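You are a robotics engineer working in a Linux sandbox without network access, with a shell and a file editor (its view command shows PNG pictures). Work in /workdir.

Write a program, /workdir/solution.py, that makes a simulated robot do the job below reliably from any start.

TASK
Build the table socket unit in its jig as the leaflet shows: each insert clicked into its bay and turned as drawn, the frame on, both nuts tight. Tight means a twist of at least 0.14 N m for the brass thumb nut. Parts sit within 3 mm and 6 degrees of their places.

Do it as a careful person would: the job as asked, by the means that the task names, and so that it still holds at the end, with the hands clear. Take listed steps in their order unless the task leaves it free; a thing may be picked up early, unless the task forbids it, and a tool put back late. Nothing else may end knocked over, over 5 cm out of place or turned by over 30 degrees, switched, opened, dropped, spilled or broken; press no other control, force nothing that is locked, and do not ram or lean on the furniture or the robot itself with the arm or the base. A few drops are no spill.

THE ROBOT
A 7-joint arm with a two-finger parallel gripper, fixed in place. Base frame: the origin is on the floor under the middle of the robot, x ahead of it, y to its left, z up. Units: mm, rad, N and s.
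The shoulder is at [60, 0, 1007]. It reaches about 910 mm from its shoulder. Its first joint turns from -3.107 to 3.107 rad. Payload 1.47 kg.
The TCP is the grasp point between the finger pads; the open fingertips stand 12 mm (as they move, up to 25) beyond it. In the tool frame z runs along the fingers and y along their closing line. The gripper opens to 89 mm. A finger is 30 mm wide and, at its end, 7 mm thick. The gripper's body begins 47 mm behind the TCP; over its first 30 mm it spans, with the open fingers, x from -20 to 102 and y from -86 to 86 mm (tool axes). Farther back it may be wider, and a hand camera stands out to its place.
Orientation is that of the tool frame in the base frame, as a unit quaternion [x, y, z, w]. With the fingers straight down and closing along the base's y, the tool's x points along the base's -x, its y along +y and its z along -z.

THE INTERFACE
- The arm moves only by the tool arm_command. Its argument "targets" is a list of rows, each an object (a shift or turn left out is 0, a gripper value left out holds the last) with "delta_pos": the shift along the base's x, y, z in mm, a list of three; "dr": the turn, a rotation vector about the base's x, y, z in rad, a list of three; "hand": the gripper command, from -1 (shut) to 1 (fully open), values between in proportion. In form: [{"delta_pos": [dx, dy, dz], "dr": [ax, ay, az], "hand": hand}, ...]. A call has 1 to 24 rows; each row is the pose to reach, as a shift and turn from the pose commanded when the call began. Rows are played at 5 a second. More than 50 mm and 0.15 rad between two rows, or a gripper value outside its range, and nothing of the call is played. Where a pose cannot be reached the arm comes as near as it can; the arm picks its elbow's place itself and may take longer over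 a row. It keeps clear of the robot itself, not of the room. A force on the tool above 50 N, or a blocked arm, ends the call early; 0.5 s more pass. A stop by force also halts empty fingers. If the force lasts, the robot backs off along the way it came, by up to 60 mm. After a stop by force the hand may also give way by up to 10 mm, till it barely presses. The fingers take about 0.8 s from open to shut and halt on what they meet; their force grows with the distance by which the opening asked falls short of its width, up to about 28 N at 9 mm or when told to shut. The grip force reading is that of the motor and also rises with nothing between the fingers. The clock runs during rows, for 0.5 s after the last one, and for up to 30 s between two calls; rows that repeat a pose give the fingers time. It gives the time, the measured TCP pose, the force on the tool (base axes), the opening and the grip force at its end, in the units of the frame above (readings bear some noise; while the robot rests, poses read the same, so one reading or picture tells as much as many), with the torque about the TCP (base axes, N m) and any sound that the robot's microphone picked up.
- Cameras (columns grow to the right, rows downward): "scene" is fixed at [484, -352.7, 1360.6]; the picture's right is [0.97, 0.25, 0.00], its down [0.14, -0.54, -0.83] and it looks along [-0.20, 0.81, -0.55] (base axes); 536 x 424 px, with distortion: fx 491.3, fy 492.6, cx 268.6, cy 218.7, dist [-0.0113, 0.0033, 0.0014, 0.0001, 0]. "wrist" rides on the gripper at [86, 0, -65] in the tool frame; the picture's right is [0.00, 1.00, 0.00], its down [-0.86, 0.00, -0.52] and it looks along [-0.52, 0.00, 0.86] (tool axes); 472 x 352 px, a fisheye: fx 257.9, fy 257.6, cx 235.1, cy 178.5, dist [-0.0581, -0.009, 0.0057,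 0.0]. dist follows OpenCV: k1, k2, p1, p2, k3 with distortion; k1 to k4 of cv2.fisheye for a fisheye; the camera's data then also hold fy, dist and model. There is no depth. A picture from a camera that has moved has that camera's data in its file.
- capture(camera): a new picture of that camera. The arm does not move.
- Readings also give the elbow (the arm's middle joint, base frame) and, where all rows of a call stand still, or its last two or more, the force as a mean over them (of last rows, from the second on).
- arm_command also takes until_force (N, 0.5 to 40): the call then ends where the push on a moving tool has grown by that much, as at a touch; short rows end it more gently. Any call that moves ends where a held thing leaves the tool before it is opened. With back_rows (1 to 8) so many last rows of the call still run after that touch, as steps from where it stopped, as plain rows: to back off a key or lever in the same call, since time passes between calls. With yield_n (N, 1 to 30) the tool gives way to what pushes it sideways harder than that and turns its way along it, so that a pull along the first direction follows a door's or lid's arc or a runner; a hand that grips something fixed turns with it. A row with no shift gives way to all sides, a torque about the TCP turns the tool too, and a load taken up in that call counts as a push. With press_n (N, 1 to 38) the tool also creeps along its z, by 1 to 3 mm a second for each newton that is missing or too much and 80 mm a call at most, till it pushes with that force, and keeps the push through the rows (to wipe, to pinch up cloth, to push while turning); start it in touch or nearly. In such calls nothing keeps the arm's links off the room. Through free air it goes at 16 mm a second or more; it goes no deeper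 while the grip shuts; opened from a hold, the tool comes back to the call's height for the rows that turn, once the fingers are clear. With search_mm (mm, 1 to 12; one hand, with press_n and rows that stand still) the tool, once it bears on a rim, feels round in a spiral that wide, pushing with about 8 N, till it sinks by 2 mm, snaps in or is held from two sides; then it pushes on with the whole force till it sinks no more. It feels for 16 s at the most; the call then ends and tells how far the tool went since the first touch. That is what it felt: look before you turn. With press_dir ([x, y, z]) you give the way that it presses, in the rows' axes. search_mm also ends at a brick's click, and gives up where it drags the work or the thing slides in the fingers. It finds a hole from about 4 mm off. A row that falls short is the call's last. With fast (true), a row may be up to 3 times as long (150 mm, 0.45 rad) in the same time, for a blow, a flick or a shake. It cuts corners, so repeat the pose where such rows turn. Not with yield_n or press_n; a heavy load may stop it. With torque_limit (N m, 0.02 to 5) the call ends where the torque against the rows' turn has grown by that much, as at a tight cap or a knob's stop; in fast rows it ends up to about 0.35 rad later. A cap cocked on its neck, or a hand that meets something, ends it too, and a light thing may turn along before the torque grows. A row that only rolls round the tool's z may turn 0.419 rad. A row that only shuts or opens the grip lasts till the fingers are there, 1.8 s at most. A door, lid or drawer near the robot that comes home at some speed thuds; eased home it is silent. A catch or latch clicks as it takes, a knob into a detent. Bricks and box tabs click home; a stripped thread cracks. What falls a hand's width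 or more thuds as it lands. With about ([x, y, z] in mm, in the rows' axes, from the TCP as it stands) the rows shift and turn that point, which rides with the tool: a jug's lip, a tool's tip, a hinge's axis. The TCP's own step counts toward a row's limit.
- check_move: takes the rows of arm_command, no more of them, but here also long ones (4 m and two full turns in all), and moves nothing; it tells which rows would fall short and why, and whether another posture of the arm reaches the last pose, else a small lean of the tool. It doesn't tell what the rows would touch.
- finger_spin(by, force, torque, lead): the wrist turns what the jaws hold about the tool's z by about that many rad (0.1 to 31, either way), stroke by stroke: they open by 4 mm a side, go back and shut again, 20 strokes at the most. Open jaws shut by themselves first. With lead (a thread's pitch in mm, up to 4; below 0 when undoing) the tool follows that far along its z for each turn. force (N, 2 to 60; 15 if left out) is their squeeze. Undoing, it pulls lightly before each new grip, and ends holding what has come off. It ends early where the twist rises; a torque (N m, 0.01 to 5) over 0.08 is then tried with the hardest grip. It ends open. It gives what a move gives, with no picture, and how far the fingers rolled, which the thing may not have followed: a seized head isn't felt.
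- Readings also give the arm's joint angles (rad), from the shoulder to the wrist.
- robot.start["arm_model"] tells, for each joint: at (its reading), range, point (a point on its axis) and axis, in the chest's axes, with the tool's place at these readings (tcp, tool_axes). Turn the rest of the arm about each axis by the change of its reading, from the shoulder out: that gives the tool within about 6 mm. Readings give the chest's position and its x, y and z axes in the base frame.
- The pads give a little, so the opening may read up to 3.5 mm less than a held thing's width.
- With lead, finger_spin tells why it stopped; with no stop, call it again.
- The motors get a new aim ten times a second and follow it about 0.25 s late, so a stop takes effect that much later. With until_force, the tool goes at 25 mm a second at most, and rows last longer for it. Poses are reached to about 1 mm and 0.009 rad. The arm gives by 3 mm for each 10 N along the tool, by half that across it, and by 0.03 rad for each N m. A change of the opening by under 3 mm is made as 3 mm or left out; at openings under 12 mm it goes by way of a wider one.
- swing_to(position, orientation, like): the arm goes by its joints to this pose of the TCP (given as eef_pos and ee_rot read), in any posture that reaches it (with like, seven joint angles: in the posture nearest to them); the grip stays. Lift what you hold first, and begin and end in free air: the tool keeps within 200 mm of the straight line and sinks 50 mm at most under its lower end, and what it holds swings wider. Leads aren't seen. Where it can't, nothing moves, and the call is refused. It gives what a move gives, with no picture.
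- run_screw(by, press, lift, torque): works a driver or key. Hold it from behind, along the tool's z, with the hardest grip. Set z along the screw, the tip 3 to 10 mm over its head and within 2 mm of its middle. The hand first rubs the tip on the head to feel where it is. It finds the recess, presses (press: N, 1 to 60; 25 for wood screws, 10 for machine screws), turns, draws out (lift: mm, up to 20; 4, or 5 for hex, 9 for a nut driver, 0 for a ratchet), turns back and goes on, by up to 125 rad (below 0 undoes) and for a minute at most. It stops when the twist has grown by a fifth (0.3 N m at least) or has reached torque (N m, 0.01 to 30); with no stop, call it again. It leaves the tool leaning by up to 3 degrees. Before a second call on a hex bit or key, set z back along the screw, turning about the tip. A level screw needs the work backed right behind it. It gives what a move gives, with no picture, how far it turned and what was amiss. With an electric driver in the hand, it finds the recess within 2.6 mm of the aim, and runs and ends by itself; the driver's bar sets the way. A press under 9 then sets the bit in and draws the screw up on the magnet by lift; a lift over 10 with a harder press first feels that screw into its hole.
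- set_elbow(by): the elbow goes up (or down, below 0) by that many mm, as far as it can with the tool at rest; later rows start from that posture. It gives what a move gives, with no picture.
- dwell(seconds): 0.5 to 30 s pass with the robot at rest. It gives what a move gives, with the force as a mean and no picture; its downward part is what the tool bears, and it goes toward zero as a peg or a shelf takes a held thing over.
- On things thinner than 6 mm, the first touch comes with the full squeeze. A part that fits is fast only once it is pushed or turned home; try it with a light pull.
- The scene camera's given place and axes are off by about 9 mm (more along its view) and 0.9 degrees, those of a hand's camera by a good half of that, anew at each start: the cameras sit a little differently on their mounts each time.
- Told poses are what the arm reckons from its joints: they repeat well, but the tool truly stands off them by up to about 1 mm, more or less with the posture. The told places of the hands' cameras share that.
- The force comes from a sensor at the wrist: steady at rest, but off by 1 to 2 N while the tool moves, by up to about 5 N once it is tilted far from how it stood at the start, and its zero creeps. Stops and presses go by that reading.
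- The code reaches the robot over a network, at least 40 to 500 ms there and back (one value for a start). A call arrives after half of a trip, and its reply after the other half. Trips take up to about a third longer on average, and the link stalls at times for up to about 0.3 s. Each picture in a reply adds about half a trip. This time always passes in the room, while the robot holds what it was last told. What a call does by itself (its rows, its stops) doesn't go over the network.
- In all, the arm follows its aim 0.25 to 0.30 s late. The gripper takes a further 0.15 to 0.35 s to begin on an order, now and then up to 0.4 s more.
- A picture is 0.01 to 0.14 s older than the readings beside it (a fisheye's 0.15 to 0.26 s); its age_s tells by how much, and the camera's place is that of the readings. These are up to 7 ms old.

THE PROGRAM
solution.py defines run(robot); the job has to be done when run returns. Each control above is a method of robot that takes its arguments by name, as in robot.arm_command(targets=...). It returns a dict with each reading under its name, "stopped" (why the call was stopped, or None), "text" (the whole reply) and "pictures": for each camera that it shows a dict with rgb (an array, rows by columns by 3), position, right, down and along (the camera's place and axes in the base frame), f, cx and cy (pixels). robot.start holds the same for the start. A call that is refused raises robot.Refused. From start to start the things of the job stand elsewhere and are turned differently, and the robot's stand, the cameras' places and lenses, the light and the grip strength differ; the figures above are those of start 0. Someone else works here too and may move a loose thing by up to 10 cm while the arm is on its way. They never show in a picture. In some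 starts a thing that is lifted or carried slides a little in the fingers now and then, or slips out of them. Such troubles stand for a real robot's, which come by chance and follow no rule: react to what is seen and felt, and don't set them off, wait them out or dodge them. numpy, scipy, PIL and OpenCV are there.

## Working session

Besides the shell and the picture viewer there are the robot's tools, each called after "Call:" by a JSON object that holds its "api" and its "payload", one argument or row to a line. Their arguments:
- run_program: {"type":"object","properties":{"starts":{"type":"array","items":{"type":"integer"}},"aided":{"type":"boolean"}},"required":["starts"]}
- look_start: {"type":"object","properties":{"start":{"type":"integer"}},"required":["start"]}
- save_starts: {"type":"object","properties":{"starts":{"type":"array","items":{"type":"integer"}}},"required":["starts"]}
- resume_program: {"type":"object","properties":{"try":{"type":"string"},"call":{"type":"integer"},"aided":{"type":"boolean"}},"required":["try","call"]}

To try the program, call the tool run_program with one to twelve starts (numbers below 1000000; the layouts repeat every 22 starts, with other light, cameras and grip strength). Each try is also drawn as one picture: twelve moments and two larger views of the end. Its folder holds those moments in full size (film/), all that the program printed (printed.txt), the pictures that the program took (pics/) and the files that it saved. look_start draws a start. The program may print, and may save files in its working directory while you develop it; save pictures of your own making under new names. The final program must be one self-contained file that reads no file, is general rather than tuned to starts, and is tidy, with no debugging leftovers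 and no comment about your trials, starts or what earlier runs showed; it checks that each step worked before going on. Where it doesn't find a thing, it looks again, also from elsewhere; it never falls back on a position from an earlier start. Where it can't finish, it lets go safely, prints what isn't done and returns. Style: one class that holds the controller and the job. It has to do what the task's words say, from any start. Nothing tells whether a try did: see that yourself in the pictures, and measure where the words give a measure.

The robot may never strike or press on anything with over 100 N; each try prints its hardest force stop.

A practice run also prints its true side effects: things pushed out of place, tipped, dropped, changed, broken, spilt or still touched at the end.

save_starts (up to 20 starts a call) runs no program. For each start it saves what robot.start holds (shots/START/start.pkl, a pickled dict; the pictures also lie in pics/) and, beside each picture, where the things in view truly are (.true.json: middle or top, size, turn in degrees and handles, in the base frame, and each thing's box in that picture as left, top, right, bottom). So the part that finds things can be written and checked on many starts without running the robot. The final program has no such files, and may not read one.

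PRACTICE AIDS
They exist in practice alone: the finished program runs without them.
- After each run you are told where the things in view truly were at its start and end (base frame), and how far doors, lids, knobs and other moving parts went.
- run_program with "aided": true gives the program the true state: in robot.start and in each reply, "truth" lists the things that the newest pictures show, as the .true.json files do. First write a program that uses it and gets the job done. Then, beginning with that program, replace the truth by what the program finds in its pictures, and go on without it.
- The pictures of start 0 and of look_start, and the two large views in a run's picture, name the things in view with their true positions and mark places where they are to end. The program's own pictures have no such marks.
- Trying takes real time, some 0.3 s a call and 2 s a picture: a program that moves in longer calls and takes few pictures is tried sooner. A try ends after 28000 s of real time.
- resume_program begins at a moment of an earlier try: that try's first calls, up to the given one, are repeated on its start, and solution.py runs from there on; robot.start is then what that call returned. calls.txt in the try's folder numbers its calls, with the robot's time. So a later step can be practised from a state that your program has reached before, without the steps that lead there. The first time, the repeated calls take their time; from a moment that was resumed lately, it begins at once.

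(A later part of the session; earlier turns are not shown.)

```bash
cd /workdir && sed -n 308,580p src/g_job.py
```

```text
        if share > 0.3:
            self.fixtures += [block((-216, -3, -4), (216, 60, 305), R @ spin(X, -np.arcsin(LEAN[1])), p),
                              block((-216, 55, 0), (216, 200, 90), R, p), block((-216, 100, 0), (216, 190, 180), R, p)]

    def measure_housing(self, views):
        """Close looks from all sides and a touch on the rim place the housing and the camera's seat."""
        close = []
        for place in ((45, 0, 135, 0), (0, -25, 135, 90), (-45, 0, 135, 180), (0, 10, 135, -50), (0, 10, 135, 230),
                      (0, -105, 120, 90, 31)):
            stance = self.stance_at(*place)
            if postures(self.arm, stance[None])[1][0] > 0.1 and self.room(stance[None], OPEN)[0] > 8:
                self.travel(stance)
                close.append(self.look())
        self.fit_housing(views + close, 10)
        self.grip(50)
        yaw = bearing(self.bench[0][:, 0])
        self.travel(self.over_unit(0, RIM + 15, yaw))
        proud = self.touch(0, RIM, yaw, 4.0, 10.0)
        if abs(proud) > 8.5:
            raise RuntimeError("the housing's rim is not where it is seen")
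        self.bench[1][2] += proud
        self.rise(40)
        self.grip(OPEN)
        self.fit_housing(close, 0.05)
        self.sense = max((1, -1), key=lambda sense: self.orange_mark(views + close, sense))

    def orange_mark(self, views, sense):
        """How orange the housing's wall is where the mark belongs, were the housing turned this way."""
        wall = np.array([self.on_bench(sense * x, sense * -28, z) for x in range(-118, -85, 2) for z in (26, 30, 34)])
        facing = [view for view in views if sense * self.in_bench(view.place)[1] < -45]
        return max([np.sort(np.log(sample(v.tone, project(v, wall)) + 1) @ (X - Z))[-6] for v in facing] + [0.2])

    def sightings(self, view, part, near=None):
        """Fits of the part's shape to likely places in a picture: (R, p, share) each."""
        (R, p), shape = self.bench, part.shape
        around = (view.place if near is None else near) * [1, 1, 0] + p * Z
        reach = 340 if near is None else 200 + shape.anchor
        spots = patches(view, shape, R, around, reach)
        if not shape.anchor:
            spots = np.concatenate([lumps(view, R, around, reach), spots])
        x, y, _ = self.in_bench(spots).T
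        keep = (np.abs(x) < 520) & (np.abs(y) < 300)
        for box in self.fixtures:
            keep &= ~hides(camera_pose(view)[1], box, spots)
        tried = []
        for spot in spots[keep]:
            if all(np.linalg.norm((spot - at)[:2]) > 8 for at in tried):
                if shape.anchor or has_colour(view, shape, R, spot):
                    tried.append(spot)
        found = [match(view, shape, spot, p[2]) for spot in tried[:12]]
        return [seen for seen in found if shape is FRAME or has_colour(view, shape, *seen[:2])]

    def claim(self, part, R, p, share):
        """Takes a sighting as the part's pose, unless something better seen already fills that place."""
        others = [box for other in self.loose() if other is not part and other.share > share - 0.1
                  and {id(other.shape), id(part.shape)} != {id(NUT), id(BOARD)} for box in self.boxes_of(other)]
        if others and self.gap_round(part.shape, R, p, others) < -5:
            return False
        part.R, part.p, part.share = R, p, share
        return True

    def identify(self, views, parts):
        """Gives each part its best sighting; places where a close look found nothing count for less."""
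        found = [(part, R, p, share - 0.12 * sum(np.linalg.norm(p - at) < 20 for at in part.absent))
                 for part in parts for view in views for R, p, share in self.sightings(view, part)]
        for part, R, p, share in sorted(found, key=lambda f: -f[3]):
            if part.p is None and share > (0.74 if part.shape.grey else 0.62):
                if self.claim(part, R, p, share) and share > 0.8:
                    self.ground.append(self.in_bench(p)[:2].tolist())

    def search(self, part):
        """Sets the part's pose to one likely place after another: seen from high above, or in the unit."""
        for lookouts in LOOKOUTS * 2:
            views = self.look_around(lookouts)
            for view in views:
                self.follow_others(view, part, 260)
            self.identify(views, [other for other in self.parts if other.p is None and not other.placed])
            if part.p is None and views:
                part.R, part.p, _ = sift(views, part.shape, self.resting_spots(part, self.bench[1], (460, 280)), [])
                part.doubtful = True
            yield
            if lookouts is LOOKOUTS[1]:
                for x in (-80, 80):
                    part.R, part.p, part.doubtful = np.eye(3), self.on_bench(x, 0, RIM), True
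                    yield
            if lookouts is LOOKOUTS[-1]:
                part.absent = []

    def find_near(self, view, part, least):
        """Finds a part in one picture, at or round the place where it was."""
        before, found = part.p, self.sightings(view, part, part.p)
        if part.shape is FRAME or has_colour(view, part.shape, part.R, part.p):
            found.append(fit_resting(view, part.shape, part.R, part.p))
        merits = [share - 0.12 * (np.linalg.norm(p - before) > 25) - 0.08 * part.shape.grey for _, p, share in found]
        for k in np.argsort(merits)[::-1]:
            if merits[k] > least and np.linalg.norm(found[k][1] - before) < 170 and self.claim(part, *found[k]):
                return True
        return False

    def follow_others(self, view, but, within=200):
        """Notices neighbours that have been moved."""
        for part in self.loose():
            if part is not but and np.linalg.norm((part.p - view.place)[:2]) < within + part.shape.anchor:
                if sample(view.clear, project(view, part.p)) > 0.99:
                    if fit_resting(view, part.shape, part.R, part.p)[2] < 0.4:
                        self.find_near(view, part, 0.65)

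    def resting_spots(self, part, around, reach):
        """Points round a place that the part could fill: near the bench or another thing, inside none."""
        ticks = [np.arange(-far, far + 1, 4.0) for far in reach] + [np.arange(6, 90, 5.0)]
        spots = np.stack(np.meshgrid(*ticks), -1).reshape(-1, 3)
        away, spots = spots[:, 2], spots @ self.bench[0].T + [*around[:2], self.bench[1][2]]
        for k, (R, middle, half) in enumerate(self.things(part)):
            beyond = np.abs((spots - middle) @ R) - half + (6 if k < len(self.fixtures) else -4)
            away = np.minimum(away, np.linalg.norm(np.maximum(beyond, 0), axis=1))
        for at in part.absent:
            away[np.linalg.norm(spots - at, axis=1) < 20] = 0
        return spots[(away > 1) & (away < min(0.5 * part.shape.size.max() + 8, 80))]

    def study(self, part, views):
        """Finds a part that may lie askew or on other things, from several close pictures."""
        if len(views) < 2:
            return False
        guesses = self.sightings(views[0], part, part.p) + [(part.R, part.p)]
        R, p, share = sift(views, part.shape, self.resting_spots(part, part.p, [125 + part.shape.anchor] * 2), guesses)
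        if share < (0.57 if part.shape.grey else 0.47):
            return False
        if part.shape is NUT:
            R = R @ spin(Z, bearing(R[2]))
        resting = self.bench[1][2] + height_of(part.shape, aligned(R, Z)) / 2
        if is_level(R) or abs(p[2] - resting) < 1.5 and np.abs(R[2]).max() > 0.99:
            R, p[2] = aligned(R, Z), resting if p[2] < resting + 2.5 else p[2]
        part.R, part.p, part.share = R, p, share
        return True

    def viewpoint(self, part, tried):
        """A free stance from which the camera sees the part well, and a lying insert's face or back."""
        distance = 185 if part.shape is not FRAME else 290 if part.doubtful else 230
        yaw, tilt, back = np.array(list(product(np.radians(range(0, 360, 15)), np.radians([0, 15, 30, 45]), (0, 60)))).T
        R = tool_axes(yaw, tilt)
        sight = R @ [-0.5175, 0, 0.8557] * distance + back[:, None] * spin(Z, yaw)[:, :, 0]
        stances = np.column_stack([part.p - sight - R @ CAMERA_SEAT, yaw, tilt])
        ease = postures(self.arm, stances)[1]
        cost = 0.1 * np.abs(wrap(yaw - self.stance()[3])) + tilt + back / 100 - np.minimum(ease, 0.4)
        if abs(part.R[2, 2]) < 0.5 and not tried:
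            cost += 10 * np.maximum(0.48 - np.abs(unit(sight) @ part.R[:, 2]), 0)
        if part.shape is FRAME and not tried:
            cost += np.abs(R[:, :, 0] @ part.R[:, 0])
        for box in self.fixtures:
            cost += [2 * hides(eye, box, part.p[None])[0] for eye in part.p - sight]
        for stance in tried:
            cost += 2 * np.maximum(1 - np.abs(wrap(yaw - stance[3])) / 1.6, 0)
        usable = (ease > 0.1) & (np.minimum(self.room(stances, OPEN), self.room(raised(stances, 30), OPEN)) > 5)
        return next((stances[k] for k in np.argsort(cost) if usable[k]), None)

    def looks_at(self, part, count):
        """Close pictures of a part's place, each from another side."""
        tried, views = [], []
        for _ in range(count):
            tried.append(self.viewpoint(part, tried))
            if tried[-1] is None:
                break
            self.travel(tried[-1])
            views.append(self.look())
        for view in views[:1]:
            self.follow_others(view, part)
        return views

    def locate(self, part):
        """Leaves the part's pose, and for an insert the way its marks face, known.

        One close look does for a part that lies plainly on the bench; in doubt it takes four.
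        """
        search = self.search(part)
        for _ in range(16):
            if part.p is None:
                next(search, None)
            if part.p is None:
                break
            before, views = part.p, self.looks_at(part, 4 if part.doubtful else 1)
            if not part.doubtful:
                seen = bool(views) and self.find_near(views[0], part, 0.55)
                if seen and np.linalg.norm(part.p - before) > 25:
                    continue
                part.doubtful = (not seen or part.share < 0.62 or part.shape is NUT and part.R[2, 2] < 0.9
                                 or self.gap_round(part.shape, part.R, part.p, self.things(part)) < 0.5)
                if part.doubtful:
                    continue
            elif not self.study(part, views):
                part.absent, part.p = part.absent + [before], None
                continue
            self.ground.append(self.in_bench(part.p)[:2].tolist())
            part.absent, part.doubtful, part.read = [], False, True
            if part.shape.marked:
                part.R, part.read = read_marks(views, part.shape, part.R, part.p)
            return
        raise RuntimeError(f'the {part.name} is not to be seen')

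    # -------------------------------------------------------------- picking up and setting down

    def waiting_height(self, stances):
        """How far above a low stance the hand waits, clear of anything that lies on the bench."""
        return np.maximum(self.bench[1][2] + 72 - stances[..., 2], 30)

    def best_grasp(self, part, grasps, least_gap=1.2):
        """The grasp with the most room and ease, given the opening to come down with; None if none goes."""
        if not grasps:
            return None
        stances = np.array([grasp.stance for grasp in grasps])
        above = raised(stances, self.waiting_height(stances))
        top = raised(stances, np.maximum(self.bench[1][2] + CRUISE - stances[:, 2], 30))
        ease = postures(self.arm, np.concatenate([stances, top]))[1].reshape(2, -1).min(0)
        usable = (ease > 0.1) & (np.minimum(self.room(above, OPEN, part), self.room(top, OPEN, part)) > 2)
        usable &= self.room(stances, min(grasp.width for grasp in grasps) + 6, part) > least_gap - 4
        costs = np.array([grasp.cost for grasp in grasps]) - np.minimum(ease, 0.5)
        for stance in part.missed:
            apart = np.linalg.norm((stances - stance)[:, :3], axis=1) + 40 * np.abs(wrap(stances - stance)[:, 3:]).sum(1)
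            costs += 0.4 * np.maximum(1 - apart / 25, 0)
        best, least = None, np.inf
        for k, spare in product([k for k in np.argsort(costs) if usable[k]], FINGER_ROOMS):
            opening = grasps[k].width + 2 * spare
            if costs[k] - 0.1 * min(spare, 6) < least and opening < OPEN:
                gap = self.room(np.linspace(stances[k], above[k], 4), opening, part).min()
                cost = costs[k] - 0.1 * min(gap, spare, 6) + max(1.2 - gap, 0)
                if gap > least_gap and cost < least:
                    best, least = Record(**vars(grasps[k]), opening=opening, gap=gap), cost
        return best

    def has_slipped(self):
        return bool(self.held) and (abs(self.reading['grip_width'] - self.held.width) > 4
                                    or 'left the tool' in self.reading['text'])

    def still_holding(self):
        """False, with the part taken to be somewhere under the hand, once it has left the fingers."""
        if self.has_slipped():
            self.held.part.doubtful = True
            self.let_go(OPEN)
            self.rise(max(self.bench[1][2] + 170 - self.stance()[2], 0))
        return bool(self.held)

    def let_go(self, opening):
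        """Opens the fingers; the part is taken to be where it was held."""
        part, load = self.held.part, self.held.load
        R, p = self.tool()
        part.R, part.p, self.held = R @ load.R, p + R @ load.p, None
        part.p[2] = min(part.p[2], self.bench[1][2] + height_of(part.shape, part.R) / 2)
        self.grip(opening)

    def pick(self, part, grasp):
        """Takes the part, after a last look from just above it; False if it was not there or not caught.

        Where four looks have since shown it at the place of a miss, they count for more than that one.
        """
        borne_out = any(np.linalg.norm((stance - grasp.stance)[:3]) < 25 for stance in part.missed)
        part.doubtful, part.missed = True, part.missed + [grasp.stance]
        self.travel(raised(grasp.stance, self.waiting_height(grasp.stance)))
        view = self.look()
        self.follow_others(view, part)
        R, p, share = fit_resting(view, part.shape, part.R, part.p)
        turn = 0.0 if part.shape is NUT and abs(R[2, 2]) > 0.9 else turn_of(R @ part.R.T)[2]
        stance = np.array([*(p + spin(Z, turn) @ (grasp.stance[:3] - part.p)), grasp.stance[3] + turn, grasp.stance[4]])
        if (share > (0.3 if part.shape is NUT else 0.4) and np.linalg.norm(p - part.p) < 6
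                and self.room(stance[None], grasp.opening, part)[0] > min(grasp.gap - 1.2, 0)):
            part.R, part.p = spin(Z, turn) @ part.R, p
        elif borne_out:
            stance = grasp.stance
        else:
            return False
        if grasp.purpose == 'fit' and part.shape.marked and not borne_out:
            _, same_way, same_face = np.diag(read_marks([view], part.shape, part.R, part.p)[0].T @ part.R)
            if min(same_face, abs(same_way) if part.shape.hollow else same_way) < 0.9:
                return False
        self.grip(grasp.opening)
```

```bash
cd /workdir && cat src/a_head.py src/b_geom.py src/c_shape.py src/c2_hand.py
```

```text
"""Builds the table socket unit in its jig: six inserts, the face frame, two thumb nuts.

Lengths are in mm, angles in rad.  A pose is a pair (R, p) in the robot's base frame.
"""
from itertools import product
from types import SimpleNamespace as Record

import cv2
import numpy as np
from scipy.optimize import least_squares
from scipy.spatial import KDTree
from scipy.spatial.transform import Rotation

X, Y, Z = np.eye(3)


# ------------------------------------------------------------------ geometry

def unit(v):
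    return v / (np.linalg.norm(v, axis=-1, keepdims=True) + 1e-12)


def wrap(angle):
    return (angle + np.pi) % (2 * np.pi) - np.pi


def bearing(v):
    return np.arctan2(v[..., 1], v[..., 0])


def spin(axis, angle):
    """Rotation matrices about one unit axis, for an angle or an array of angles."""
    k = np.cross(np.eye(3), axis)
    a = np.asarray(angle, float)[..., None, None]
    return np.eye(3) + np.sin(a) * k + (1 - np.cos(a)) * (k @ k)


def turned(vector):
    return Rotation.from_rotvec(vector).as_matrix()


def turn_of(R):
    return Rotation.from_matrix(R).as_rotvec()


def flipped(R):
    return np.swapaxes(R, -1, -2)


def apply(R, v):
    return (R @ np.asarray(v, float)[..., None])[..., 0]


def aligned(R, direction):
    """R turned the shortest way till its nearest axis lies along the direction."""
    along = direction @ R
    k = np.abs(along).argmax()
    return turned(unit(np.cross(R[:, k] * np.sign(along[k]), direction)) * np.arccos(min(abs(along[k]), 1))) @ R


def is_level(R):
    return np.abs(R[2]).max() > np.cos(0.06)


def tool_axes(yaw, tilt=0.0):
    """Fingers down, the camera's side towards yaw; a tilt above 0 swings the camera to the top."""
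    return spin(Z, yaw) @ spin(Y, -np.asarray(tilt)) @ np.diag([1.0, -1.0, -1.0])


def block(low, high, R=np.eye(3), p=np.zeros(3)):
    """An oriented box (axes, middle, half size) from two corners given in the pose (R, p)."""
    low, high = np.array(low, float), np.array(high, float)
    return R, p + R @ (low + high) / 2, np.abs(high - low) / 2


def gap_between(Ra, ca, ha, Rb, cb, hb):
    """How far oriented boxes are apart at least; below 0 they overlap.  Broadcasts."""
    a, b = np.broadcast_arrays(flipped(Ra), flipped(Rb))
    across = np.cross(a[..., :, None, :], b[..., None, :, :]).reshape(a.shape[:-2] + (9, 3))
    axes = np.concatenate([a, b, unit(across + 1e-6 * Z)], -2)
    reach = apply(np.abs(axes @ Ra), ha) + apply(np.abs(axes @ Rb), hb)
    return (np.abs(apply(axes, cb - ca)) - reach).max(-1)


# ------------------------------------------------------------------ outlines
# An outline is an array of edge samples, each with five vectors: the point, the edge's
# direction, the normals of the two faces that meet there, and the way into the first face.
# With equal normals the edge is drawn on a face; a normal shorter than 1 marks a rounded side.

def edge(a, b, normal, other, inward, spacing=4.0):
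    a, b = np.array(a, float), np.array(b, float)
    count = int(np.clip(np.linalg.norm(b - a) / spacing, 1, 30))
    return [[a + (b - a) * (k + 0.7) / (count + 0.4), unit(b - a), normal, other, inward]
            for k in range(count)]


def loop(corners, z, normal, sides=True, hole=False):
    """The rim of a level face, corners anticlockwise; a hole has the face on its outside."""
    samples = []
    for a, b in zip(corners, np.roll(corners, -1, 0)):
        inward = np.cross(Z, unit(np.append(b - a, 0))) * (-1 if hole else 1)
        samples += edge([*a, z], [*b, z], normal, -inward if sides else normal, inward)
    return samples


def rectangle(length, width):
    return np.array([[1, 1], [-1, 1], [-1, -1], [1, -1]]) * [length / 2, width / 2]


def circle(diameter, count=20):
    a = np.arange(count) * 2 * np.pi / count
    return np.stack([np.cos(a), np.sin(a)], 1) * diameter / 2 / np.cos(np.pi / count)


def prism(corners, height, middle=0.0, foot=0.0, rounded=False):
    """An upright prism, its lower edges chamfered by foot."""
    top, bottom = middle + height / 2, middle - height / 2
    samples = loop(corners, top, Z) + loop(corners - foot * np.sign(corners), bottom, -Z)
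    normals = np.cross(unit(np.pad(np.roll(corners, -1, 0) - corners, ((0, 0), (0, 1)))), Z)
    for corner, one, other in zip(corners, normals, np.roll(normals, 1, 0)):
        samples += edge([*corner, bottom + 2 * foot], [*corner, top], one,
                        other * (0.5 if rounded else 1), np.cross(Z, one))
    return samples


def collar(diameter, z):
    """The lower rim of a narrow foot, which shows only from low down."""
    return [[point, along, down, unit(1.5 * down - inward), inward]
            for point, along, down, _, inward in loop(circle(diameter, 9), z, -Z)]


def make_shape(size, hue, outline, rests=(np.eye(3),), anchor=0.0, blob=None, hollow=False, marked=False):
    """hue: rows that grow, in log colour, from the bench to the thing.  rests: how it can lie.

    A search starts from a patch of the thing's colour, blob wide and anchor off its middle.
    """
    return Record(size=np.array(size, float), hue=np.array(hue, float), outline=np.array(outline, float),
                  rests=rests, anchor=anchor, blob=blob, hollow=hollow, marked=marked, grey=abs(np.sum(hue)) > 1)


def insert_shape(width, hue):
    outline = prism(rectangle(width, 45), 32, foot=1.5)
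    rests = [np.eye(3), spin(Y, np.pi / 2)]
    if width == 45:
        outline += loop(circle(38.5), 16, Z, sides=False, hole=True)
    else:
        rests.append(spin(X, np.pi / 2))
    return make_shape((width, 45, 32), hue, outline, rests, blob=width / 2 + 14, hollow=width == 45, marked=True)


DARK, LIGHT = -np.eye(3), np.eye(3)
RED, GREEN, BLUE = [X - Y, X - Z], [Y - X, Y - Z], [Z - X, Z - Y]
YELLOW, WOOD = [X - Z, [-1.4, 2.4, -1]], [X - Z, X - Y, Y - Z]

RIM = 39.0                      # top of the housing above the bench
STUD_X, STUD_TOP = 113.0, 62.0
SEATED_TOP = 51.0               # top of a clicked insert, and of the frame
NUT_START = 55.5                # underside of a nut that rests on the start of its thread
JIG = [((-158, -38, 0), (158, 38, 5.5)), ((-125.5, -28.5, 0), (125.5, 28.5, RIM)),
       ((-20, -35, 0), (20, 35, 20)), ((-135, -35, 0), (-107, 35, 25)), ((107, -35, 0), (135, 35, 25)),
       ((-116, -3, 0), (-110, 3, STUD_TOP)), ((110, -3, 0), (116, 3, STUD_TOP))]

# The leaflet's order: name, shape, and the bay's place along the housing, the orange mark on the left.
INSERTS = [('red mains insert', insert_shape(45, RED), 73.0),
           ('white mains insert', insert_shape(45, LIGHT), -73.0),
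           ('blue network insert', insert_shape(22, BLUE), -12.3),
           ('black charging insert', insert_shape(22, DARK), -36.9),
           ('green audio insert', insert_shape(22, GREEN), 36.9),
           ('yellow video insert', insert_shape(22, YELLOW), 12.3)]
FRAME = make_shape((252, 58, 12), DARK, prism(rectangle(252, 58), 12)
                   + loop(rectangle(191.5, 46), 6, Z, hole=True) + loop(rectangle(191.5, 46), -6, -Z, hole=True),
                   anchor=111.0, blob=24.0)
NUT_HEAD = 2.5                  # middle of the knurled head over the nut's own; the collar is under it
NUT = make_shape((22, 22, 14), YELLOW, prism(circle(21.5), 9, middle=NUT_HEAD, rounded=True) + collar(12, -7)
                 + loop(circle(5.2, 15), 7, Z, sides=False, hole=True)
                 + loop(circle(6.2, 15), -7, -Z, sides=False, hole=True),
                 spin(X, np.radians([0, 180, 90, -90])), blob=14.0)
BOARD = make_shape((110, 50, 8), WOOD, prism(rectangle(110, 50), 8), anchor=30.0, blob=36.0)
BAYS = make_shape((191.6, 46.3, 0), LIGHT, loop(rectangle(191.6, 46.3), RIM - 1.5, Z, sides=False, hole=True))
LEAN = np.array([0.0, 0.47, 0.883])
LEAFLET = make_shape((420, 193, 265), LIGHT, edge(-210 * X, 210 * X, Z, Z, LEAN) + [
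    s for side in (X, -X) for s in edge(210 * side, 210 * side + 120 * LEAN, Z, Z, -side, 8.0)])


# ------------------------------------------------------------------ the hand

CAMERA_SEAT = np.array([86.0, 0.0, -65.0])
OPEN = 88.8


def finger_reach(opening):
    """How far the fingertips stand beyond the TCP."""
    return np.interp(opening, (0, 21.6, 30.8, 44.8, 57.6, 70.8, OPEN), (24.4, 25.2, 24.9, 23.5, 21.5, 18.5, 12.4))


def finger_boxes(opening):
    tip, y = finger_reach(opening), opening / 2
    return [block((-half, side * y, top), (half, side * (y + thick), bottom)) for side in (1, -1)
            for half, thick, top, bottom in ((15.5, 9.5, tip - 12, tip), (16, 14, tip - 24, tip - 12),
                                             (17, 19, tip - 45, tip - 24), (22, 44, -60, tip - 45))]


def hand_boxes(opening):
    """Boxes round the fingers, the gripper's body, its camera and the flange, in tool axes."""
    return finger_boxes(opening) + [
        block((-24, -58, -77), (40, 58, -42)), block((-42, -60, -150), (42, 60, -77)),
        block((66, -22, -100), (106, 22, -50)), block((30, -22, -146), (115, 22, -67)),
        block((-64, -25, -146), (-30, 25, -72)), block((-58, -58, -305), (58, 58, -150))]


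# A stance is the tool's pose with its closing line level: x, y, z, yaw, tilt.

def pose_of(stance):
    return tool_axes(stance[..., 3], stance[..., 4]), stance[..., :3]


def stance_of(R, p):
    yaw = np.arctan2(R[0, 1], -R[1, 1])
    return np.array([*p, yaw, np.arctan2(R[:, 2] @ spin(Z, yaw)[:, 0], -R[2, 2])])


def raised(stance, by):
    return stance + np.multiply.outer(by, [0, 0, 1, 0, 0])


def between(keys, step, turn=0.12):
    """Evenly spaced stances along straight legs through the keys, the first left out."""
    legs = []
    for a, b in zip(keys, keys[1:]):
        count = max(np.linalg.norm((b - a)[:3]) / step, np.linalg.norm((b - a)[3:]) / turn, 1)
        legs.append(np.linspace(a, b, int(np.ceil(count)) + 1)[1:])
    return np.concatenate(legs)


def clearance(R, p, boxes, obstacles, enough=12.0):
    """For many tool poses: the least gap between boxes that ride with the tool and the obstacles."""
    own, middle, half = map(np.array, zip(*boxes))
    Rb, cb, hb = map(np.array, zip(*obstacles))
    centre = p[:, None] + middle @ flipped(R)
    outside = np.maximum(np.abs(apply(flipped(Rb), centre[:, :, None] - cb)) - hb, 0)
    near = np.linalg.norm(outside, axis=-1) < np.linalg.norm(half, axis=-1)[:, None] + enough
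    i, j, k = np.nonzero(near)
    least = np.full(len(p), enough)
    np.minimum.at(least, i, gap_between(R[i] @ own[j], centre[i, j], half[j], Rb[k], cb[k], hb[k]))
    return least


def make_arm(start):
    model, chest = start['arm_model'], np.array(start['chest axes'], float)
    origin = np.array(start['chest position'])
    return Record(at=np.array(model['at']), limits=np.array(model['range']),
                  points=model['point'] @ chest + origin, axes=unit(model['axis'] @ chest),
                  tcp=model['tcp'] @ chest + origin, tool=(model['tool_axes'] @ chest).T)


def forward(arm, joints):
    """For many postures: the tool's pose, and a point and the direction of each joint's axis."""
    R, shift, points, axes = np.tile(np.eye(3), (len(joints), 1, 1)), 0.0, [], []
    for point, axis, angle in zip(arm.points, arm.axes, (joints - arm.at).T):
        points.append(R @ point + shift)
        axes.append(R @ axis)
        R = R @ spin(axis, angle)
        shift = points[-1] - R @ point
    return R @ arm.tool, R @ arm.tcp + shift, np.stack(points, 1), np.stack(axes, 1)


def postures(arm, stances):
    """Elbow-up joint angles for many stances, and how far they keep from limits (below 0: no way)."""
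    R, p = pose_of(stances)
    joints = np.tile([0, 0.6, 0, 1.7, 0, 0.9, 0], (len(p), 1))
    joints[:, 0] = bearing(p - arm.points[0])
    joints[:, 6] = wrap(joints[:, 0] - stances[:, 3])
    used = [0, 1, 3, 4, 5, 6]
    for _ in range(25):
        Rn, pn, points, axes = forward(arm, joints)
        error = np.hstack([(p - pn) / 250, np.cross(Rn, R, axis=1).sum(2) / 2])
        slopes = np.concatenate([np.cross(axes, pn[:, None] - points) / 250, axes], 2)[:, used]
        step = np.linalg.solve(slopes @ flipped(slopes) + 0.003 * np.eye(6), slopes @ error[..., None])[..., 0]
        joints[:, used] += step * np.minimum(1, 0.3 / (np.abs(step).max(1, keepdims=True) + 1e-9))
        joints[:, 3] = np.maximum(joints[:, 3], 0.55)
    ease = np.min([(joints - arm.limits[:, 0]).min(1), (arm.limits[:, 1] - joints).min(1),
                   joints[:, 3] - 0.6, 1.8 - np.abs(joints[:, 4]), joints[:, 5] - 0.1], 0)
    return joints, np.where(np.linalg.norm(error, axis=1) < 0.004, ease, -1.0)
```

```bash
cd /workdir && cat src/d_view.py src/e_find.py src/f_grasp.py
```

```text
# ------------------------------------------------------------------ pictures

MOUNT_SPREAD = [4, 4, 6, 0.008, 0.008, 0.008]


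def make_view(picture):
    tone = cv2.GaussianBlur(picture['rgb'].astype(np.float32) + 12, (0, 0), 0.7)
    axes = np.array([picture['right'], picture['down'], picture['along']], float).T
    return Record(tone=tone, axes=axes, place=np.array(picture['position'], float),
                  focal=np.array([picture['f'], picture.get('fy', picture['f'])]),
                  centre=np.array([picture['cx'], picture['cy']]),
                  dist=np.pad(picture.get('dist', [0.0]), (0, 5)),
                  fisheye=picture.get('model') == 'fisheye', mount=np.zeros(6),
                  clear=np.ones(tone.shape[:2], np.float32))


def camera_pose(view):
    """The told pose of the camera, corrected by how it truly sits on its mount."""
    return view.axes @ turned(view.mount[3:]), view.place + view.axes @ view.mount[:3]


def project(view, points):
    R, p = camera_pose(view)
    local, k = (points - p) @ R, view.dist
    flat, depth = local[..., :2], local[..., 2:]
    if view.fisheye:
        radius = np.linalg.norm(flat, axis=-1, keepdims=True) + 1e-9
        angle = np.arctan2(radius, depth)
        s = np.minimum(angle * angle, 1.7)
        flat = flat / radius * angle * (1 + s * (k[0] + s * (k[1] + s * (k[2] + s * k[3]))))
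    else:
        flat = flat / np.maximum(depth, 1.0)
        s = np.minimum((flat * flat).sum(-1, keepdims=True), 1.5)
        flat = flat * (1 + s * (k[0] + s * (k[1] + s * k[4])))
    return flat * view.focal + view.centre


def sample(image, pixels):
    """The image at fractional pixels; 0 outside it."""
    flat = np.clip(pixels, -9, 9000).reshape(-1, 2).astype(np.float32)
    grid = np.pad(flat, ((0, 1000 - len(flat) % 1000), (0, 0))).reshape(-1, 1000, 2)
    values = cv2.remap(image, grid, None, cv2.INTER_LINEAR)
    return values.reshape(grid.size // 2, -1)[:len(flat)].reshape(pixels.shape[:-1] + image.shape[2:])


def trace(view, shape, R, p):
    """Where a shape's edge samples fall in a picture, for one pose or many.

    Gives the pixels, the picture direction across each edge into the thing, which samples
    face the camera, and the change of colour expected that way (0 where any will do).
    """
    point, along, one, other, inward = (shape.outline[:, k] @ flipped(R) for k in range(5))
    point = point + p[..., None, :]
    sight = unit(camera_pose(view)[1] - point)
    first, second = (one * sight).sum(-1), (other * sight).sum(-1)
    drawn = (shape.outline[:, 2] * shape.outline[:, 3]).sum(-1) > 0.99
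    sharp = np.linalg.norm(shape.outline[:, 3], axis=-1) > 0.9
    border = np.minimum(first, second) < 0.02
    into = np.where(drawn[:, None], inward, np.where((first > second)[..., None], -other, -one))
    pixels = project(view, point)
    across = unit(project(view, point + along) - pixels)[..., ::-1] * [1, -1]
    across *= np.sign(((project(view, point + into) - pixels) * across).sum(-1, keepdims=True))
    change = np.where(drawn[:, None], unit(np.ones(3)), border[..., None] * unit(shape.hue.sum(0)))
    return pixels, across, (np.maximum(first, second) > 0.02) & (border | sharp), change


def step_strength(slope, change):
    return np.where(change.any(-1), (slope * change).sum(-1), 0.6 * np.linalg.norm(slope, axis=-1))


def agreement(view, shape, R, p, slack):
    """For many poses: how well the outline meets the picture's edges, to within slack mm."""
    pixels, across, shows, change = trace(view, shape, R, p)
    step = max(1.3, slack * view.focal[0] / np.linalg.norm(p.reshape(-1, 3).mean(0) - view.place))
    inner, outer = sample(view.tone, pixels + across * step), sample(view.tone, pixels - across * step)
    merit = np.tanh(step_strength((inner - outer) / (inner + outer + 1), change) / 0.12)
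    return (merit * shows * sample(view.clear, pixels)).sum(-1) / np.maximum(shows.sum(-1), 1)


def edge_offsets(view, pixels, across, change, reach):
    """How far along `across` the nearest fitting step lies from each pixel, and its strength."""
    steps = np.arange(-reach - 1.5, reach + 1.6, 0.5)
    aside = across[:, None, None, ::-1] * [1, -1] * np.array([-1.2, 0, 1.2])[:, None]
    line = pixels[:, None, None] + across[:, None, None] * steps[:, None, None] + aside
    profile = sample(view.tone, line).mean(2)
    slope = (profile[:, 4:] - profile[:, :-4]) / (profile.mean(1, keepdims=True) + 1)
    strength = step_strength(slope, change[:, None])
    before, here, after = strength[:, :-2], strength[:, 1:-1], strength[:, 2:]
    merit = np.sqrt(np.maximum(here, 0)) * (here >= before) * (here > after)
    best = (merit * np.exp(-0.5 * (steps[3:-3] / reach) ** 2)).argmax(1)
    before, here, after, merit = (a[np.arange(len(best)), best] for a in (before, here, after, merit))
    shift = 0.25 * (after - before) / np.maximum(2 * here - before - after, 1e-6)
    return steps[3:-3][best] + np.clip(shift, -0.5, 0.5), merit ** 2 * (sample(view.clear, pixels) > 0.99)


def fit(views, shape, R, p, spread, axes=np.eye(3), reaches=(6, 4, 3, 2, 2), mount=None):
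    """Moves a pose till the outline lies on the pictures' edges.

    spread is how far the pose may be off, along and about `axes`.  With `mount`, the
    array that the views share, the camera's seat on the hand is fitted too.
    Gives the pose and the share of the outline that lies on an edge.
    """
    spread = np.array(list(spread) + ([] if mount is None else MOUNT_SPREAD))
    state = np.zeros(len(spread))
    if mount is not None:
        state[6:] = mount / spread[6:]

    def pose(s):
        if mount is not None:
            mount[:] = (s * spread)[6:]
        return turned(axes @ (s * spread)[3:6]) @ R, p + axes @ (s * spread)[:3]

    share = 0.0
    for reach in reaches:
        slopes, misses, weights, counts = [], [], [], []
        for view in views:
            pixels, across, shows, change = trace(view, shape, *pose(state))
            if shows.sum() < 6:
                continue
            miss, strength = edge_offsets(view, pixels[shows], across[shows], change[shows], reach)
            columns = []
            for nudge in np.eye(len(state)) * 0.01:
                Rn, pn = pose(state + nudge)
                moved = project(view, shape.outline[shows, 0] @ Rn.T + pn) - pixels[shows]
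                columns.append((moved * across[shows]).sum(1) * 100)
            slopes.append(np.array(columns).T)
            misses.append(miss)
            weights.append(strength ** 2 / (strength ** 2 + 0.05 ** 2))
            counts.append(np.where(change[shows].any(1), 1, 0.3)
                          * np.where(sample(view.clear, pixels[shows]) > 0.99, 1, 0.3))
        if not slopes:
            break
        slope, miss, weight, count = map(np.concatenate, (slopes, misses, weights, counts))
        step = np.zeros(len(state))
        for _ in range(5):
            trust = weight / (1 + ((miss - slope @ step) / (0.25 * reach)) ** 2)
            step = np.linalg.solve((slope.T * trust) @ slope + np.eye(len(state)),
                                   (slope.T * trust) @ miss - state)
        state += step
        share = float(np.average(weight * (np.abs(miss - slope @ step) < 1.2), weights=count))
    return (*pose(state), share)


def hides(eye, box, points):
    """Which of the points the box hides from the eye, or holds."""
    R, middle, half = box
    eye = (eye - middle) @ R
    ray = (points - middle) @ R - eye + 1e-9
    ends = (np.array([-1, 1])[:, None, None] * half - eye) / ray
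    enters, leaves = ends.min(0).max(-1), ends.max(0).min(-1)
    return (enters < np.minimum(leaves, 1)) & (leaves > 0)


def hide_fingers(view, R, p, opening):
    """Marks the fingers of the tool at (R, p), and the lens's dark corners, as not to be used."""
    rows, columns = np.indices(view.clear.shape)
    clear = (np.hypot(columns - view.centre[0], rows - view.centre[1]) < 0.96 * view.focal[0]).astype(np.uint8)
    corners = np.array(list(product((-1, 1), (-1, 0, 1), (-1, 1))))
    for _, middle, half in finger_boxes(opening):
        pixels = project(view, (middle + corners * (half + 0.7)) @ R.T + p)
        cv2.fillConvexPoly(clear, cv2.convexHull(pixels.round().astype(np.int32)), 0)
    view.clear = clear.astype(np.float32)


# ------------------------------------------------------------------ finding things

def height_of(shape, R):
    return np.abs(R[..., 2, :]) @ shape.size


def top_view(view, image, R, p, reach, cell):
    """The image laid out on the plane of the pose (R, p); also the cells' points."""
    ticks = np.arange(-reach, reach + cell / 2, cell)
    points = p + ticks[None, :, None] * R[:, 0] + ticks[:, None, None] * R[:, 1]
    return sample(image, project(view, points)), points


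def window_mean(image, cell, length, width, x=0.0, y=0.0):
    mean = cv2.blur(image, (int(length / cell) | 1, int(width / cell) | 1))
    return np.roll(mean, (-round(y / cell), -round(x / cell)), (0, 1))


def spot_jig(view, around, reach, cell=3.0):
    """The likeliest place of the long dark opening with its bright rim and the jig's blue ends."""
    tone = np.log(view.tone)
    blue = np.clip(((tone @ np.transpose(BLUE)).min(2) - 0.15) * 6, 0, 1).astype(np.float32)
    light, points = top_view(view, tone.mean(2) * view.clear, np.eye(3), around + RIM * Z, reach, cell)
    light[light < 2] = np.median(tone)
    blue = top_view(view, blue, np.eye(3), around + 15 * Z, reach, cell)[0]
    middle, best = (len(light) - 1) / 2, (0.0, 0.0, around)
    for degrees in range(0, 180, 3):
        turn = cv2.getRotationMatrix2D((middle, middle), degrees, 1)
        grey, ends = (cv2.warpAffine(image, turn, image.shape, borderMode=cv2.BORDER_REPLICATE)
                      for image in (light, blue))
        rim = np.min([window_mean(grey, cell, *w) for w in
                      ((20, 46, 111, 0), (20, 46, -111, 0), (184, 8, 0, 28), (184, 8, 0, -28))], 0)
        blocks = window_mean(ends, cell, 36, 90, 122) + window_mean(ends, cell, 36, 90, -122)
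        score = np.tanh(rim - window_mean(grey, cell, 184, 38)) * (0.3 + np.minimum(blocks / 0.1, 1))
        row, column = np.unravel_index(score.argmax(), score.shape)
        if score[row, column] > best[0]:
            yaw = np.radians(degrees)
            best = (score[row, column], yaw, around + spin(Z, yaw) @ (points[row, column] - around) * [1, 1, 0])
    return best


def trace_housing(view, R, p):
    """The pose in which this one picture, with the camera's seat as it is believed, shows the opening."""
    thin = Record(outline=BAYS.outline[::2], hue=BAYS.hue)
    grid = np.array(list(product(range(-21, 22, 3), range(-21, 22, 3), range(-24, 25, 6), (-0.025, 0, 0.025))))
    Rs, ps = R @ spin(Z, grid[:, 3]), p + grid[:, :3] @ R.T
    k = agreement(view, thin, Rs, ps, 2.5).argmax()
    return fit([view], BAYS, Rs[k], ps[k], (5, 5, 5, 0.02, 0.02, 0.03), R, (8, 5, 3, 2))


def calibrate(views, R, p, height_known, mount):
    """The housing's pose and the camera's seat (set in `mount`) that suit all pictures, and the share of edges."""
    corners = np.pad(rectangle(*BAYS.size[:2]), ((0, 0), (0, 1))) + BAYS.outline[0, 0, 2] * Z
    traced = [(view, *trace_housing(view, R, p)) for view in views]
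    seen = [(view, project(view, corners @ Rv.T + pv)) for view, Rv, pv, share in traced if share > 0.6]
    spread = np.array([20, 20, height_known, 0.05, *MOUNT_SPREAD])

    def pose(state):
        mount[:] = (state * spread)[4:]
        return spin(Z, state[3] * spread[3]) @ R, p + (state * spread)[:3]

    def misses(state):
        Rs, ps = pose(state)
        return np.concatenate([0.5 * state] + [(project(view, corners @ Rs.T + ps) - pixels).ravel()
                                               for view, pixels in seen])

    R, p = pose(least_squares(misses, np.zeros(10), loss='soft_l1', diff_step=1e-4).x)
    return fit(views, BAYS, R, p, (5, 5, height_known, 0.001, 0.001, 0.05), reaches=(4, 3, 2, 2), mount=mount)


def patches(view, shape, R, p, reach, cell=3.0):
    """Places on the bench where the thing's colour stands out from its surroundings, best first."""
    image = np.dstack([np.log(view.tone) @ shape.hue.T.astype(np.float32), view.clear])
    laid, points = top_view(view, image, R, p + shape.size.min() * 0.7 * Z, reach, cell)
    mean = core = window_mean(laid, cell, shape.blob, shape.blob)
    if shape.hollow:
        core = window_mean(cv2.morphologyEx(laid, cv2.MORPH_CLOSE, np.ones((13, 13))), cell, 30, 30)
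    contrasts = []
    for x, y in circle(2.0 * shape.blob + 22, 8):
        ring = np.roll(mean, (round(y / cell), round(x / cell)), (0, 1))
        contrasts.append(np.where(ring[..., -1] > 0.99, (core - ring)[..., :-1].min(2), 0.1))
    response = np.sort(contrasts, 0)[2:].mean(0) * (core[..., -1] > 0.99) * (np.sort(contrasts, 0)[2] > 0.03)
    peaks = (response == cv2.dilate(response, np.ones((9, 9)))) & (response > 0.1)
    return points[peaks][np.argsort(-response[peaks])]


def bare_bench(view):
    """Which pixels belong to wide, smooth stretches: the bench between the things on it."""
    tone = cv2.GaussianBlur(np.log(view.tone), (0, 0), 0.7)
    slope = np.hypot(*(cv2.Sobel(tone, -1, *way, scale=1 / 8) for way in ((1, 0), (0, 1)))).mean(2)
    _, labels, stats, _ = cv2.connectedComponentsWithStats((view.clear * (slope < 0.028)).astype(np.uint8), connectivity=4)
    areas = stats[:, cv2.CC_STAT_AREA] * (np.arange(len(stats)) > 0)
    return areas[labels] >= min(0.2 * areas.max(), 9000)


def lumps(view, R, p, reach, cell=2.0):
    """Middles of the insert-sized things on the bench, whatever their colour."""
    laid, points = top_view(view, view.bare.astype(np.float32), R, p + 16 * Z, reach, cell)
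    depth = cv2.distanceTransform((laid < 0.5).astype(np.uint8), cv2.DIST_L2, 5) * cell
    depth = cv2.GaussianBlur(depth, (0, 0), 2.0)
    return points[(depth == cv2.dilate(depth, np.ones((15, 15)))) & (depth > 8) & (depth < 38)]


def tints(view, points):
    """The picture's log colours at the points, against those of the bench."""
    return np.log((sample(view.tone, project(view, points)) + 1) / view.plain)


def in_hue(shape, tint):
    """Which tints have the thing's hue, or for a grey thing none."""
    return np.ptp(tint, axis=-1) < 0.23 if shape.grey else (tint @ shape.hue.T).min(-1) > 0.13


def has_colour(view, shape, R, p):
    inside = np.array(list(product((-0.4, -0.2, 0, 0.2, 0.4), repeat=3))) * shape.size
    return in_hue(shape, tints(view, inside @ R.T + p)).mean() > (0.6 if shape.grey else 0.25)


def may_be(view, shape, points):
    """Which of the points could, by the picture, lie in the thing."""
    tint, pixels = tints(view, points), project(view, points)
    like = in_hue(shape, tint) & (sample(view.clear - view.bare, pixels) > 0.5)
    if shape.grey:
        like &= tint.mean(-1) > -0.4 if shape.hue.sum() > 0 else tint.mean(-1) < -0.25
    return like


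def sift(views, shape, spots, guesses):
    """The pose, however it leans, that suits several pictures best, and its share of edges.

    Random poses are set on those spots that have the thing's colour; the better ones climb on.
    """
    rng, allowed = np.random.default_rng(len(spots)), KDTree(spots)
    thin = Record(outline=shape.outline[::1 + len(shape.outline) // 50], hue=shape.hue)
    skin = (thin.outline[:, 0] + 3 * thin.outline[:, 4])[::2]

    def astray(R, p):
        return allowed.query(p + shape.anchor * R[..., 0])[0] > 4.5

    def merit(R, p, slack):
        points = skin @ flipped(R) + p[:, None]
        return np.mean([agreement(view, thin, R, p, slack) + may_be(view, shape, points).mean(1) / 2
                        for view in views], 0) - 2 * astray(R, p)

    votes = sum(may_be(view, shape, spots).astype(int) for view in views)
    odds = 4.0 ** votes * (votes > 1) + 1e-9
    count = 40000 if shape.grey else 12000
    faces = np.array([np.eye(3), spin(X, np.pi / 2), spin(Y, np.pi / 2), spin(X, np.pi)])[:1 if shape.anchor else 4]
    lean = rng.normal(size=(count, 3)) * [1, 1, 0] * rng.uniform(0, 0.6, (count, 1))
    R = turned(lean) @ spin(Z, rng.uniform(0, 2 * np.pi, count)) @ rng.choice(faces, count)
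    p = rng.choice(spots, count, p=odds / odds.sum()) - shape.anchor * R[:, :, 0]
    for k, guess in enumerate(guesses):
        R[k], p[k] = guess[:2]
    score = merit(R, p, 4.0)
    levers = np.hypot(np.roll(shape.size, 1), np.roll(shape.size, 2)) / 2
    for keep, step in ((300, 4), (200, 4), (120, 3), (80, 3), (50, 2), (30, 2), (20, 1.5), (12, 1), (6, 1)):
        best = np.argsort(-score)[:keep]
        jolts = rng.normal(size=(keep, 24, 6)) * step * np.linspace(0, 1, 24)[:, None] ** 0.5
        R = R[best, None] @ turned((jolts[..., 3:] / levers).reshape(-1, 3)).reshape(keep, -1, 3, 3)
        p = p[best, None] + jolts[..., :3]
        score = merit(R.reshape(-1, 3, 3), p.reshape(-1, 3), step + 0.5).reshape(keep, -1)
        R, p, score = (a[np.arange(keep), score.argmax(1)] for a in (R, p, score))
    R, p = np.concatenate([R, R @ faces[-1]]), np.concatenate([p, p + 2 * NUT_HEAD * (shape is NUT) * R[:, :, 2]])
    fits = [fit(views, shape, Rk, pk, (3, 3, 3, *(3 / levers)), Rk, (3, 2, 2)) for Rk, pk in zip(R, p)]
    R, p, share = max(fits, key=lambda found: merit(found[0][None], found[1][None], 1.0)[0] + found[2])
    return R, p, 0.0 if astray(R, p) else share


def fit_resting(view, shape, R, p, lift=0.3):
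    """Fits a thing that lies flat, its height known to within lift."""
    return fit([view], shape, R, p, (4, 4, lift, 0.01 * lift, 0.01 * lift, 0.15), reaches=(5, 3, 2, 2))


def match(view, shape, patch, bench_height):
    """The pose in which the shape best explains the picture round a patch, and its share of edges."""
    thin = Record(outline=shape.outline[::1 + len(shape.outline) // 70], hue=shape.hue)
    coarse = np.array(list(product(range(-15, 16, 5), range(-15, 16, 5),
                                   range(0, 360, 4) if shape.anchor else range(0, 180, 12))))
    fine = np.array(list(product((-2, 0, 2), (-2, 0, 2), (-1.5, 0, 1.5) if shape.anchor else (-4, 0, 4))))

    def poses(grid, rest):
        R = spin(Z, np.radians(grid[:, 2])) @ rest
        p = patch + grid * [1, 1, 0] - shape.anchor * R[:, :, 0]
        p[:, 2] = bench_height + height_of(shape, rest) / 2
        return R, p

    fits = []
    for rest in shape.rests:
        likely = coarse[np.argsort(-agreement(view, thin, *poses(coarse, rest), 3.5))[:16]]
        R, p = poses((likely[:, None] + fine).reshape(-1, 3), rest)
        k = agreement(view, thin, R, p, 1.8).argmax()
        fits.append(fit_resting(view, shape, R[k], p[k]))
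    return max(fits, key=lambda found: found[2])


def mark_evidence(view, shape, R, p):
    """How clearly an insert's face shows its marks in this pose."""
    def tones(points):
        return np.log(sample(view.tone, project(view, np.array(points, float) @ R.T + p)) + 1)

    if not shape.hollow:
        label, *plain = (tones([[x, y, 16] for x in (-4, 0, 4)]).mean(0) for y in (17.3, 11.5, -17.3))
        return (label - np.maximum(*plain)).max()
    corners = tones([[x, y, 16] for x, y in rectangle(36, 36)]).mean()
    recess = tones([[x, y, 16] for x, y in circle(28, 8)]).mean(1).min()
    holes, between = (tones([9.5 * way - Z, -9.5 * way - Z]).mean(1).min() for way in (X, Y))
    return corners - recess + between - holes


def read_marks(views, shape, R, p):
    """Of the poses with the same outline, the one that the marks bear out; and whether they could."""
    turns = [spin(Z, a) for a in np.arange(0, 2 * np.pi, np.pi / 2 if shape.hollow else np.pi)]
    poses = [R @ over @ turn for over in (np.eye(3), spin(X, np.pi)) for turn in turns]
    evidence = [[mark_evidence(view, shape, pose, p) for view in views
                 if pose[:, 2] @ unit(camera_pose(view)[1] - p - 16 * pose[:, 2]) > 0.25] for pose in poses]
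    return poses[np.argmax([np.median(seen or 0.35) for seen in evidence])], any(evidence)


# ------------------------------------------------------------------ grasps
# purpose: 'fit' holds the part as it goes into the unit, 'tip' stands it up, 'shift' moves it.

TIP_TILTS = np.radians([-35.0, 55.0])
TOPPLE_TILT = np.radians(-20.0)     # from here an upturned nut sinks on to its rim by itself
SHIFT_TILTS = np.radians([0, 12, -12, 22, -22, 32, -32, 42, 52])
SKEWS = np.radians([0, 12, -12, 24, -24])
ALL_ROUND = np.radians(np.arange(0, 360, 15))
FINGER_ROOMS = (8.0, 5.0, 3.0)


def lowest_tip(tilt):
    """How high the middle of the fingertips has to stay for their lower corner to clear the ground."""
    return 2.7 + 15.5 * np.abs(np.sin(tilt))


def make_grasp(shape, R, p, yaw, tilt, tip, purpose, cost=0.0, later_tilt=None):
    """A grasp that brings the middle of the fingertips to `tip`, told from the part's middle."""
    axes = tool_axes(yaw, tilt)
    closing = np.abs(axes[:, 1] @ R)
    if shape is NUT:
        closing = np.array([np.hypot(*closing[:2]), 0, closing[2]])
    width = float(closing @ shape.size)
    stance = np.array([*(p + tip - axes[:, 2] * finger_reach(width)), yaw, tilt])
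    cost += abs(tilt) * (purpose != 'tip') + 4 * np.arccos(min(closing.max(), 1))
    return Record(stance=stance, width=width, purpose=purpose, cost=cost, later_tilt=later_tilt)


def upright_grasps(shape, R, p, yaws, tilts, depths, offsets, purpose):
    """Grasps from above, the fingertips so deep under the top; the first depth and offset are best."""
    half = height_of(shape, R) / 2
    return [make_grasp(shape, R, p, yaw, tilt, offset * spin(Z, yaw)[:, 0] + max(half - depth, lowest_tip(tilt) - half) * Z,
                       purpose, abs(offset - offsets[0]) / 60 + abs(depth - depths[0]) / 12)
            for yaw, tilt, depth, offset in product(yaws, tilts, depths, offsets)]


def nut_grasps(R, p, yaws, tilt, purpose, later_tilt=None):
    """Low grasps, moved along so that the pads, however they slant, cover the nut's head."""
    head, grasps = NUT_HEAD * R[:, 2], []
    for yaw, offset, lift in product(yaws, range(-13, 14, 2), (0, 4, 9) if purpose == 'shift' else (0,)):
        tip = head * [1, 1, 0] + offset * spin(Z, yaw)[:, 0] + (lowest_tip(tilt) + lift - height_of(NUT, R) / 2) * Z
        aside, _, beyond = (head + 2 * Z - tip) @ tool_axes(yaw, tilt)
        cover = min(-beyond, 15 - abs(aside), 5)
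        if cover > 1.5:
            grasps.append(make_grasp(NUT, R, p, yaw, tilt, tip, purpose, abs(aside) / 40 - 0.3 * cover
                                     + (later_tilt or 0), later_tilt))
    return grasps


def level_yaws(R):
    return bearing(R[:, np.abs(R[2]).argmin()]) + np.arange(4) * np.pi / 2


def fitting_grasps(shape, R, p):
    """Slim inserts across their width, the camera on the label's side; mains across their earth clips."""
    along, across = bearing(R[:, 0]), bearing(R[:, 1])
    if shape is NUT:
        return upright_grasps(shape, R, p, ALL_ROUND, [0], [10], [0], 'fit')
    if shape is FRAME:
        return upright_grasps(shape, R, p, [along, along + np.pi], [0], [10], [17, 5, 30, -10], 'fit')
    if shape.hollow:
        return upright_grasps(shape, R, p, [along, along + np.pi], [0], [10], [0], 'fit')
    return upright_grasps(shape, R, p, [across], [0], [9], [0], 'fit')


def tipping_grasps(shape, R, p):
    """Slanted grasps that turn a part by a right angle: its top up, or from below to the side."""
    rising = 2 if abs(R[2, 2]) < 0.5 else 0
    side, grasps = unit(R[:, rising] * [1, 1, 0]), []
    for (tilt, later), yaw in ((TIP_TILTS, bearing(side)), (TIP_TILTS[::-1], bearing(-side))):
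        if shape is NUT and rising:
            grasps += nut_grasps(R, p, [yaw], tilt, 'tip', later)
        elif shape is NUT:
            grasps += nut_grasps(R, p, ALL_ROUND, tilt, 'tip', max(later, TOPPLE_TILT))
        else:
            up = max(-3.0, lowest_tip(tilt) + 0.5 - height_of(shape, R) / 2)
            out = max(-3.0, lowest_tip(later) + 0.5 - shape.size[rising] / 2)
            grasps.append(make_grasp(shape, R, p, yaw, tilt, up * Z + out * side, 'tip', 0, later))
    return grasps


def shifting_grasps(shape, R, p, skews=(0.0,)):
    """Any grasps that will do to move a part, however it lies; a skew grasp turns the part as it shuts."""
    if shape is NUT:
        return [grasp for tilt in SHIFT_TILTS for grasp in nut_grasps(R, p, level_yaws(R)[0] + ALL_ROUND, tilt, 'shift')]
    if shape is not FRAME:
        yaws = np.add.outer(level_yaws(R), skews).ravel()
        return upright_grasps(shape, R, p, yaws, SHIFT_TILTS, [20, 15, 10, 7, 4.5], [0, 8, -8, 15, -15], 'shift')
    grasps = []
    for way, slant, offset in product((R[:, 0], -R[:, 0]), SHIFT_TILTS[:2 + len(skews)], range(-105, 106, 15)):
        yaw, pitch = bearing(way), np.arcsin(way[2])
        down = tool_axes(yaw, pitch)[:, 2]
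        tip = offset * way + (np.abs(down @ R) @ shape.size / 2 - lowest_tip(slant)) * down
        grasps.append(make_grasp(shape, R, p, yaw, pitch + slant, tip, 'shift', abs(offset) / 60))
    return grasps


def working_grasps(shape, R, p):
    return fitting_grasps(shape, R, p) if R[2, 2] > 0.8 else tipping_grasps(shape, R, p)
```

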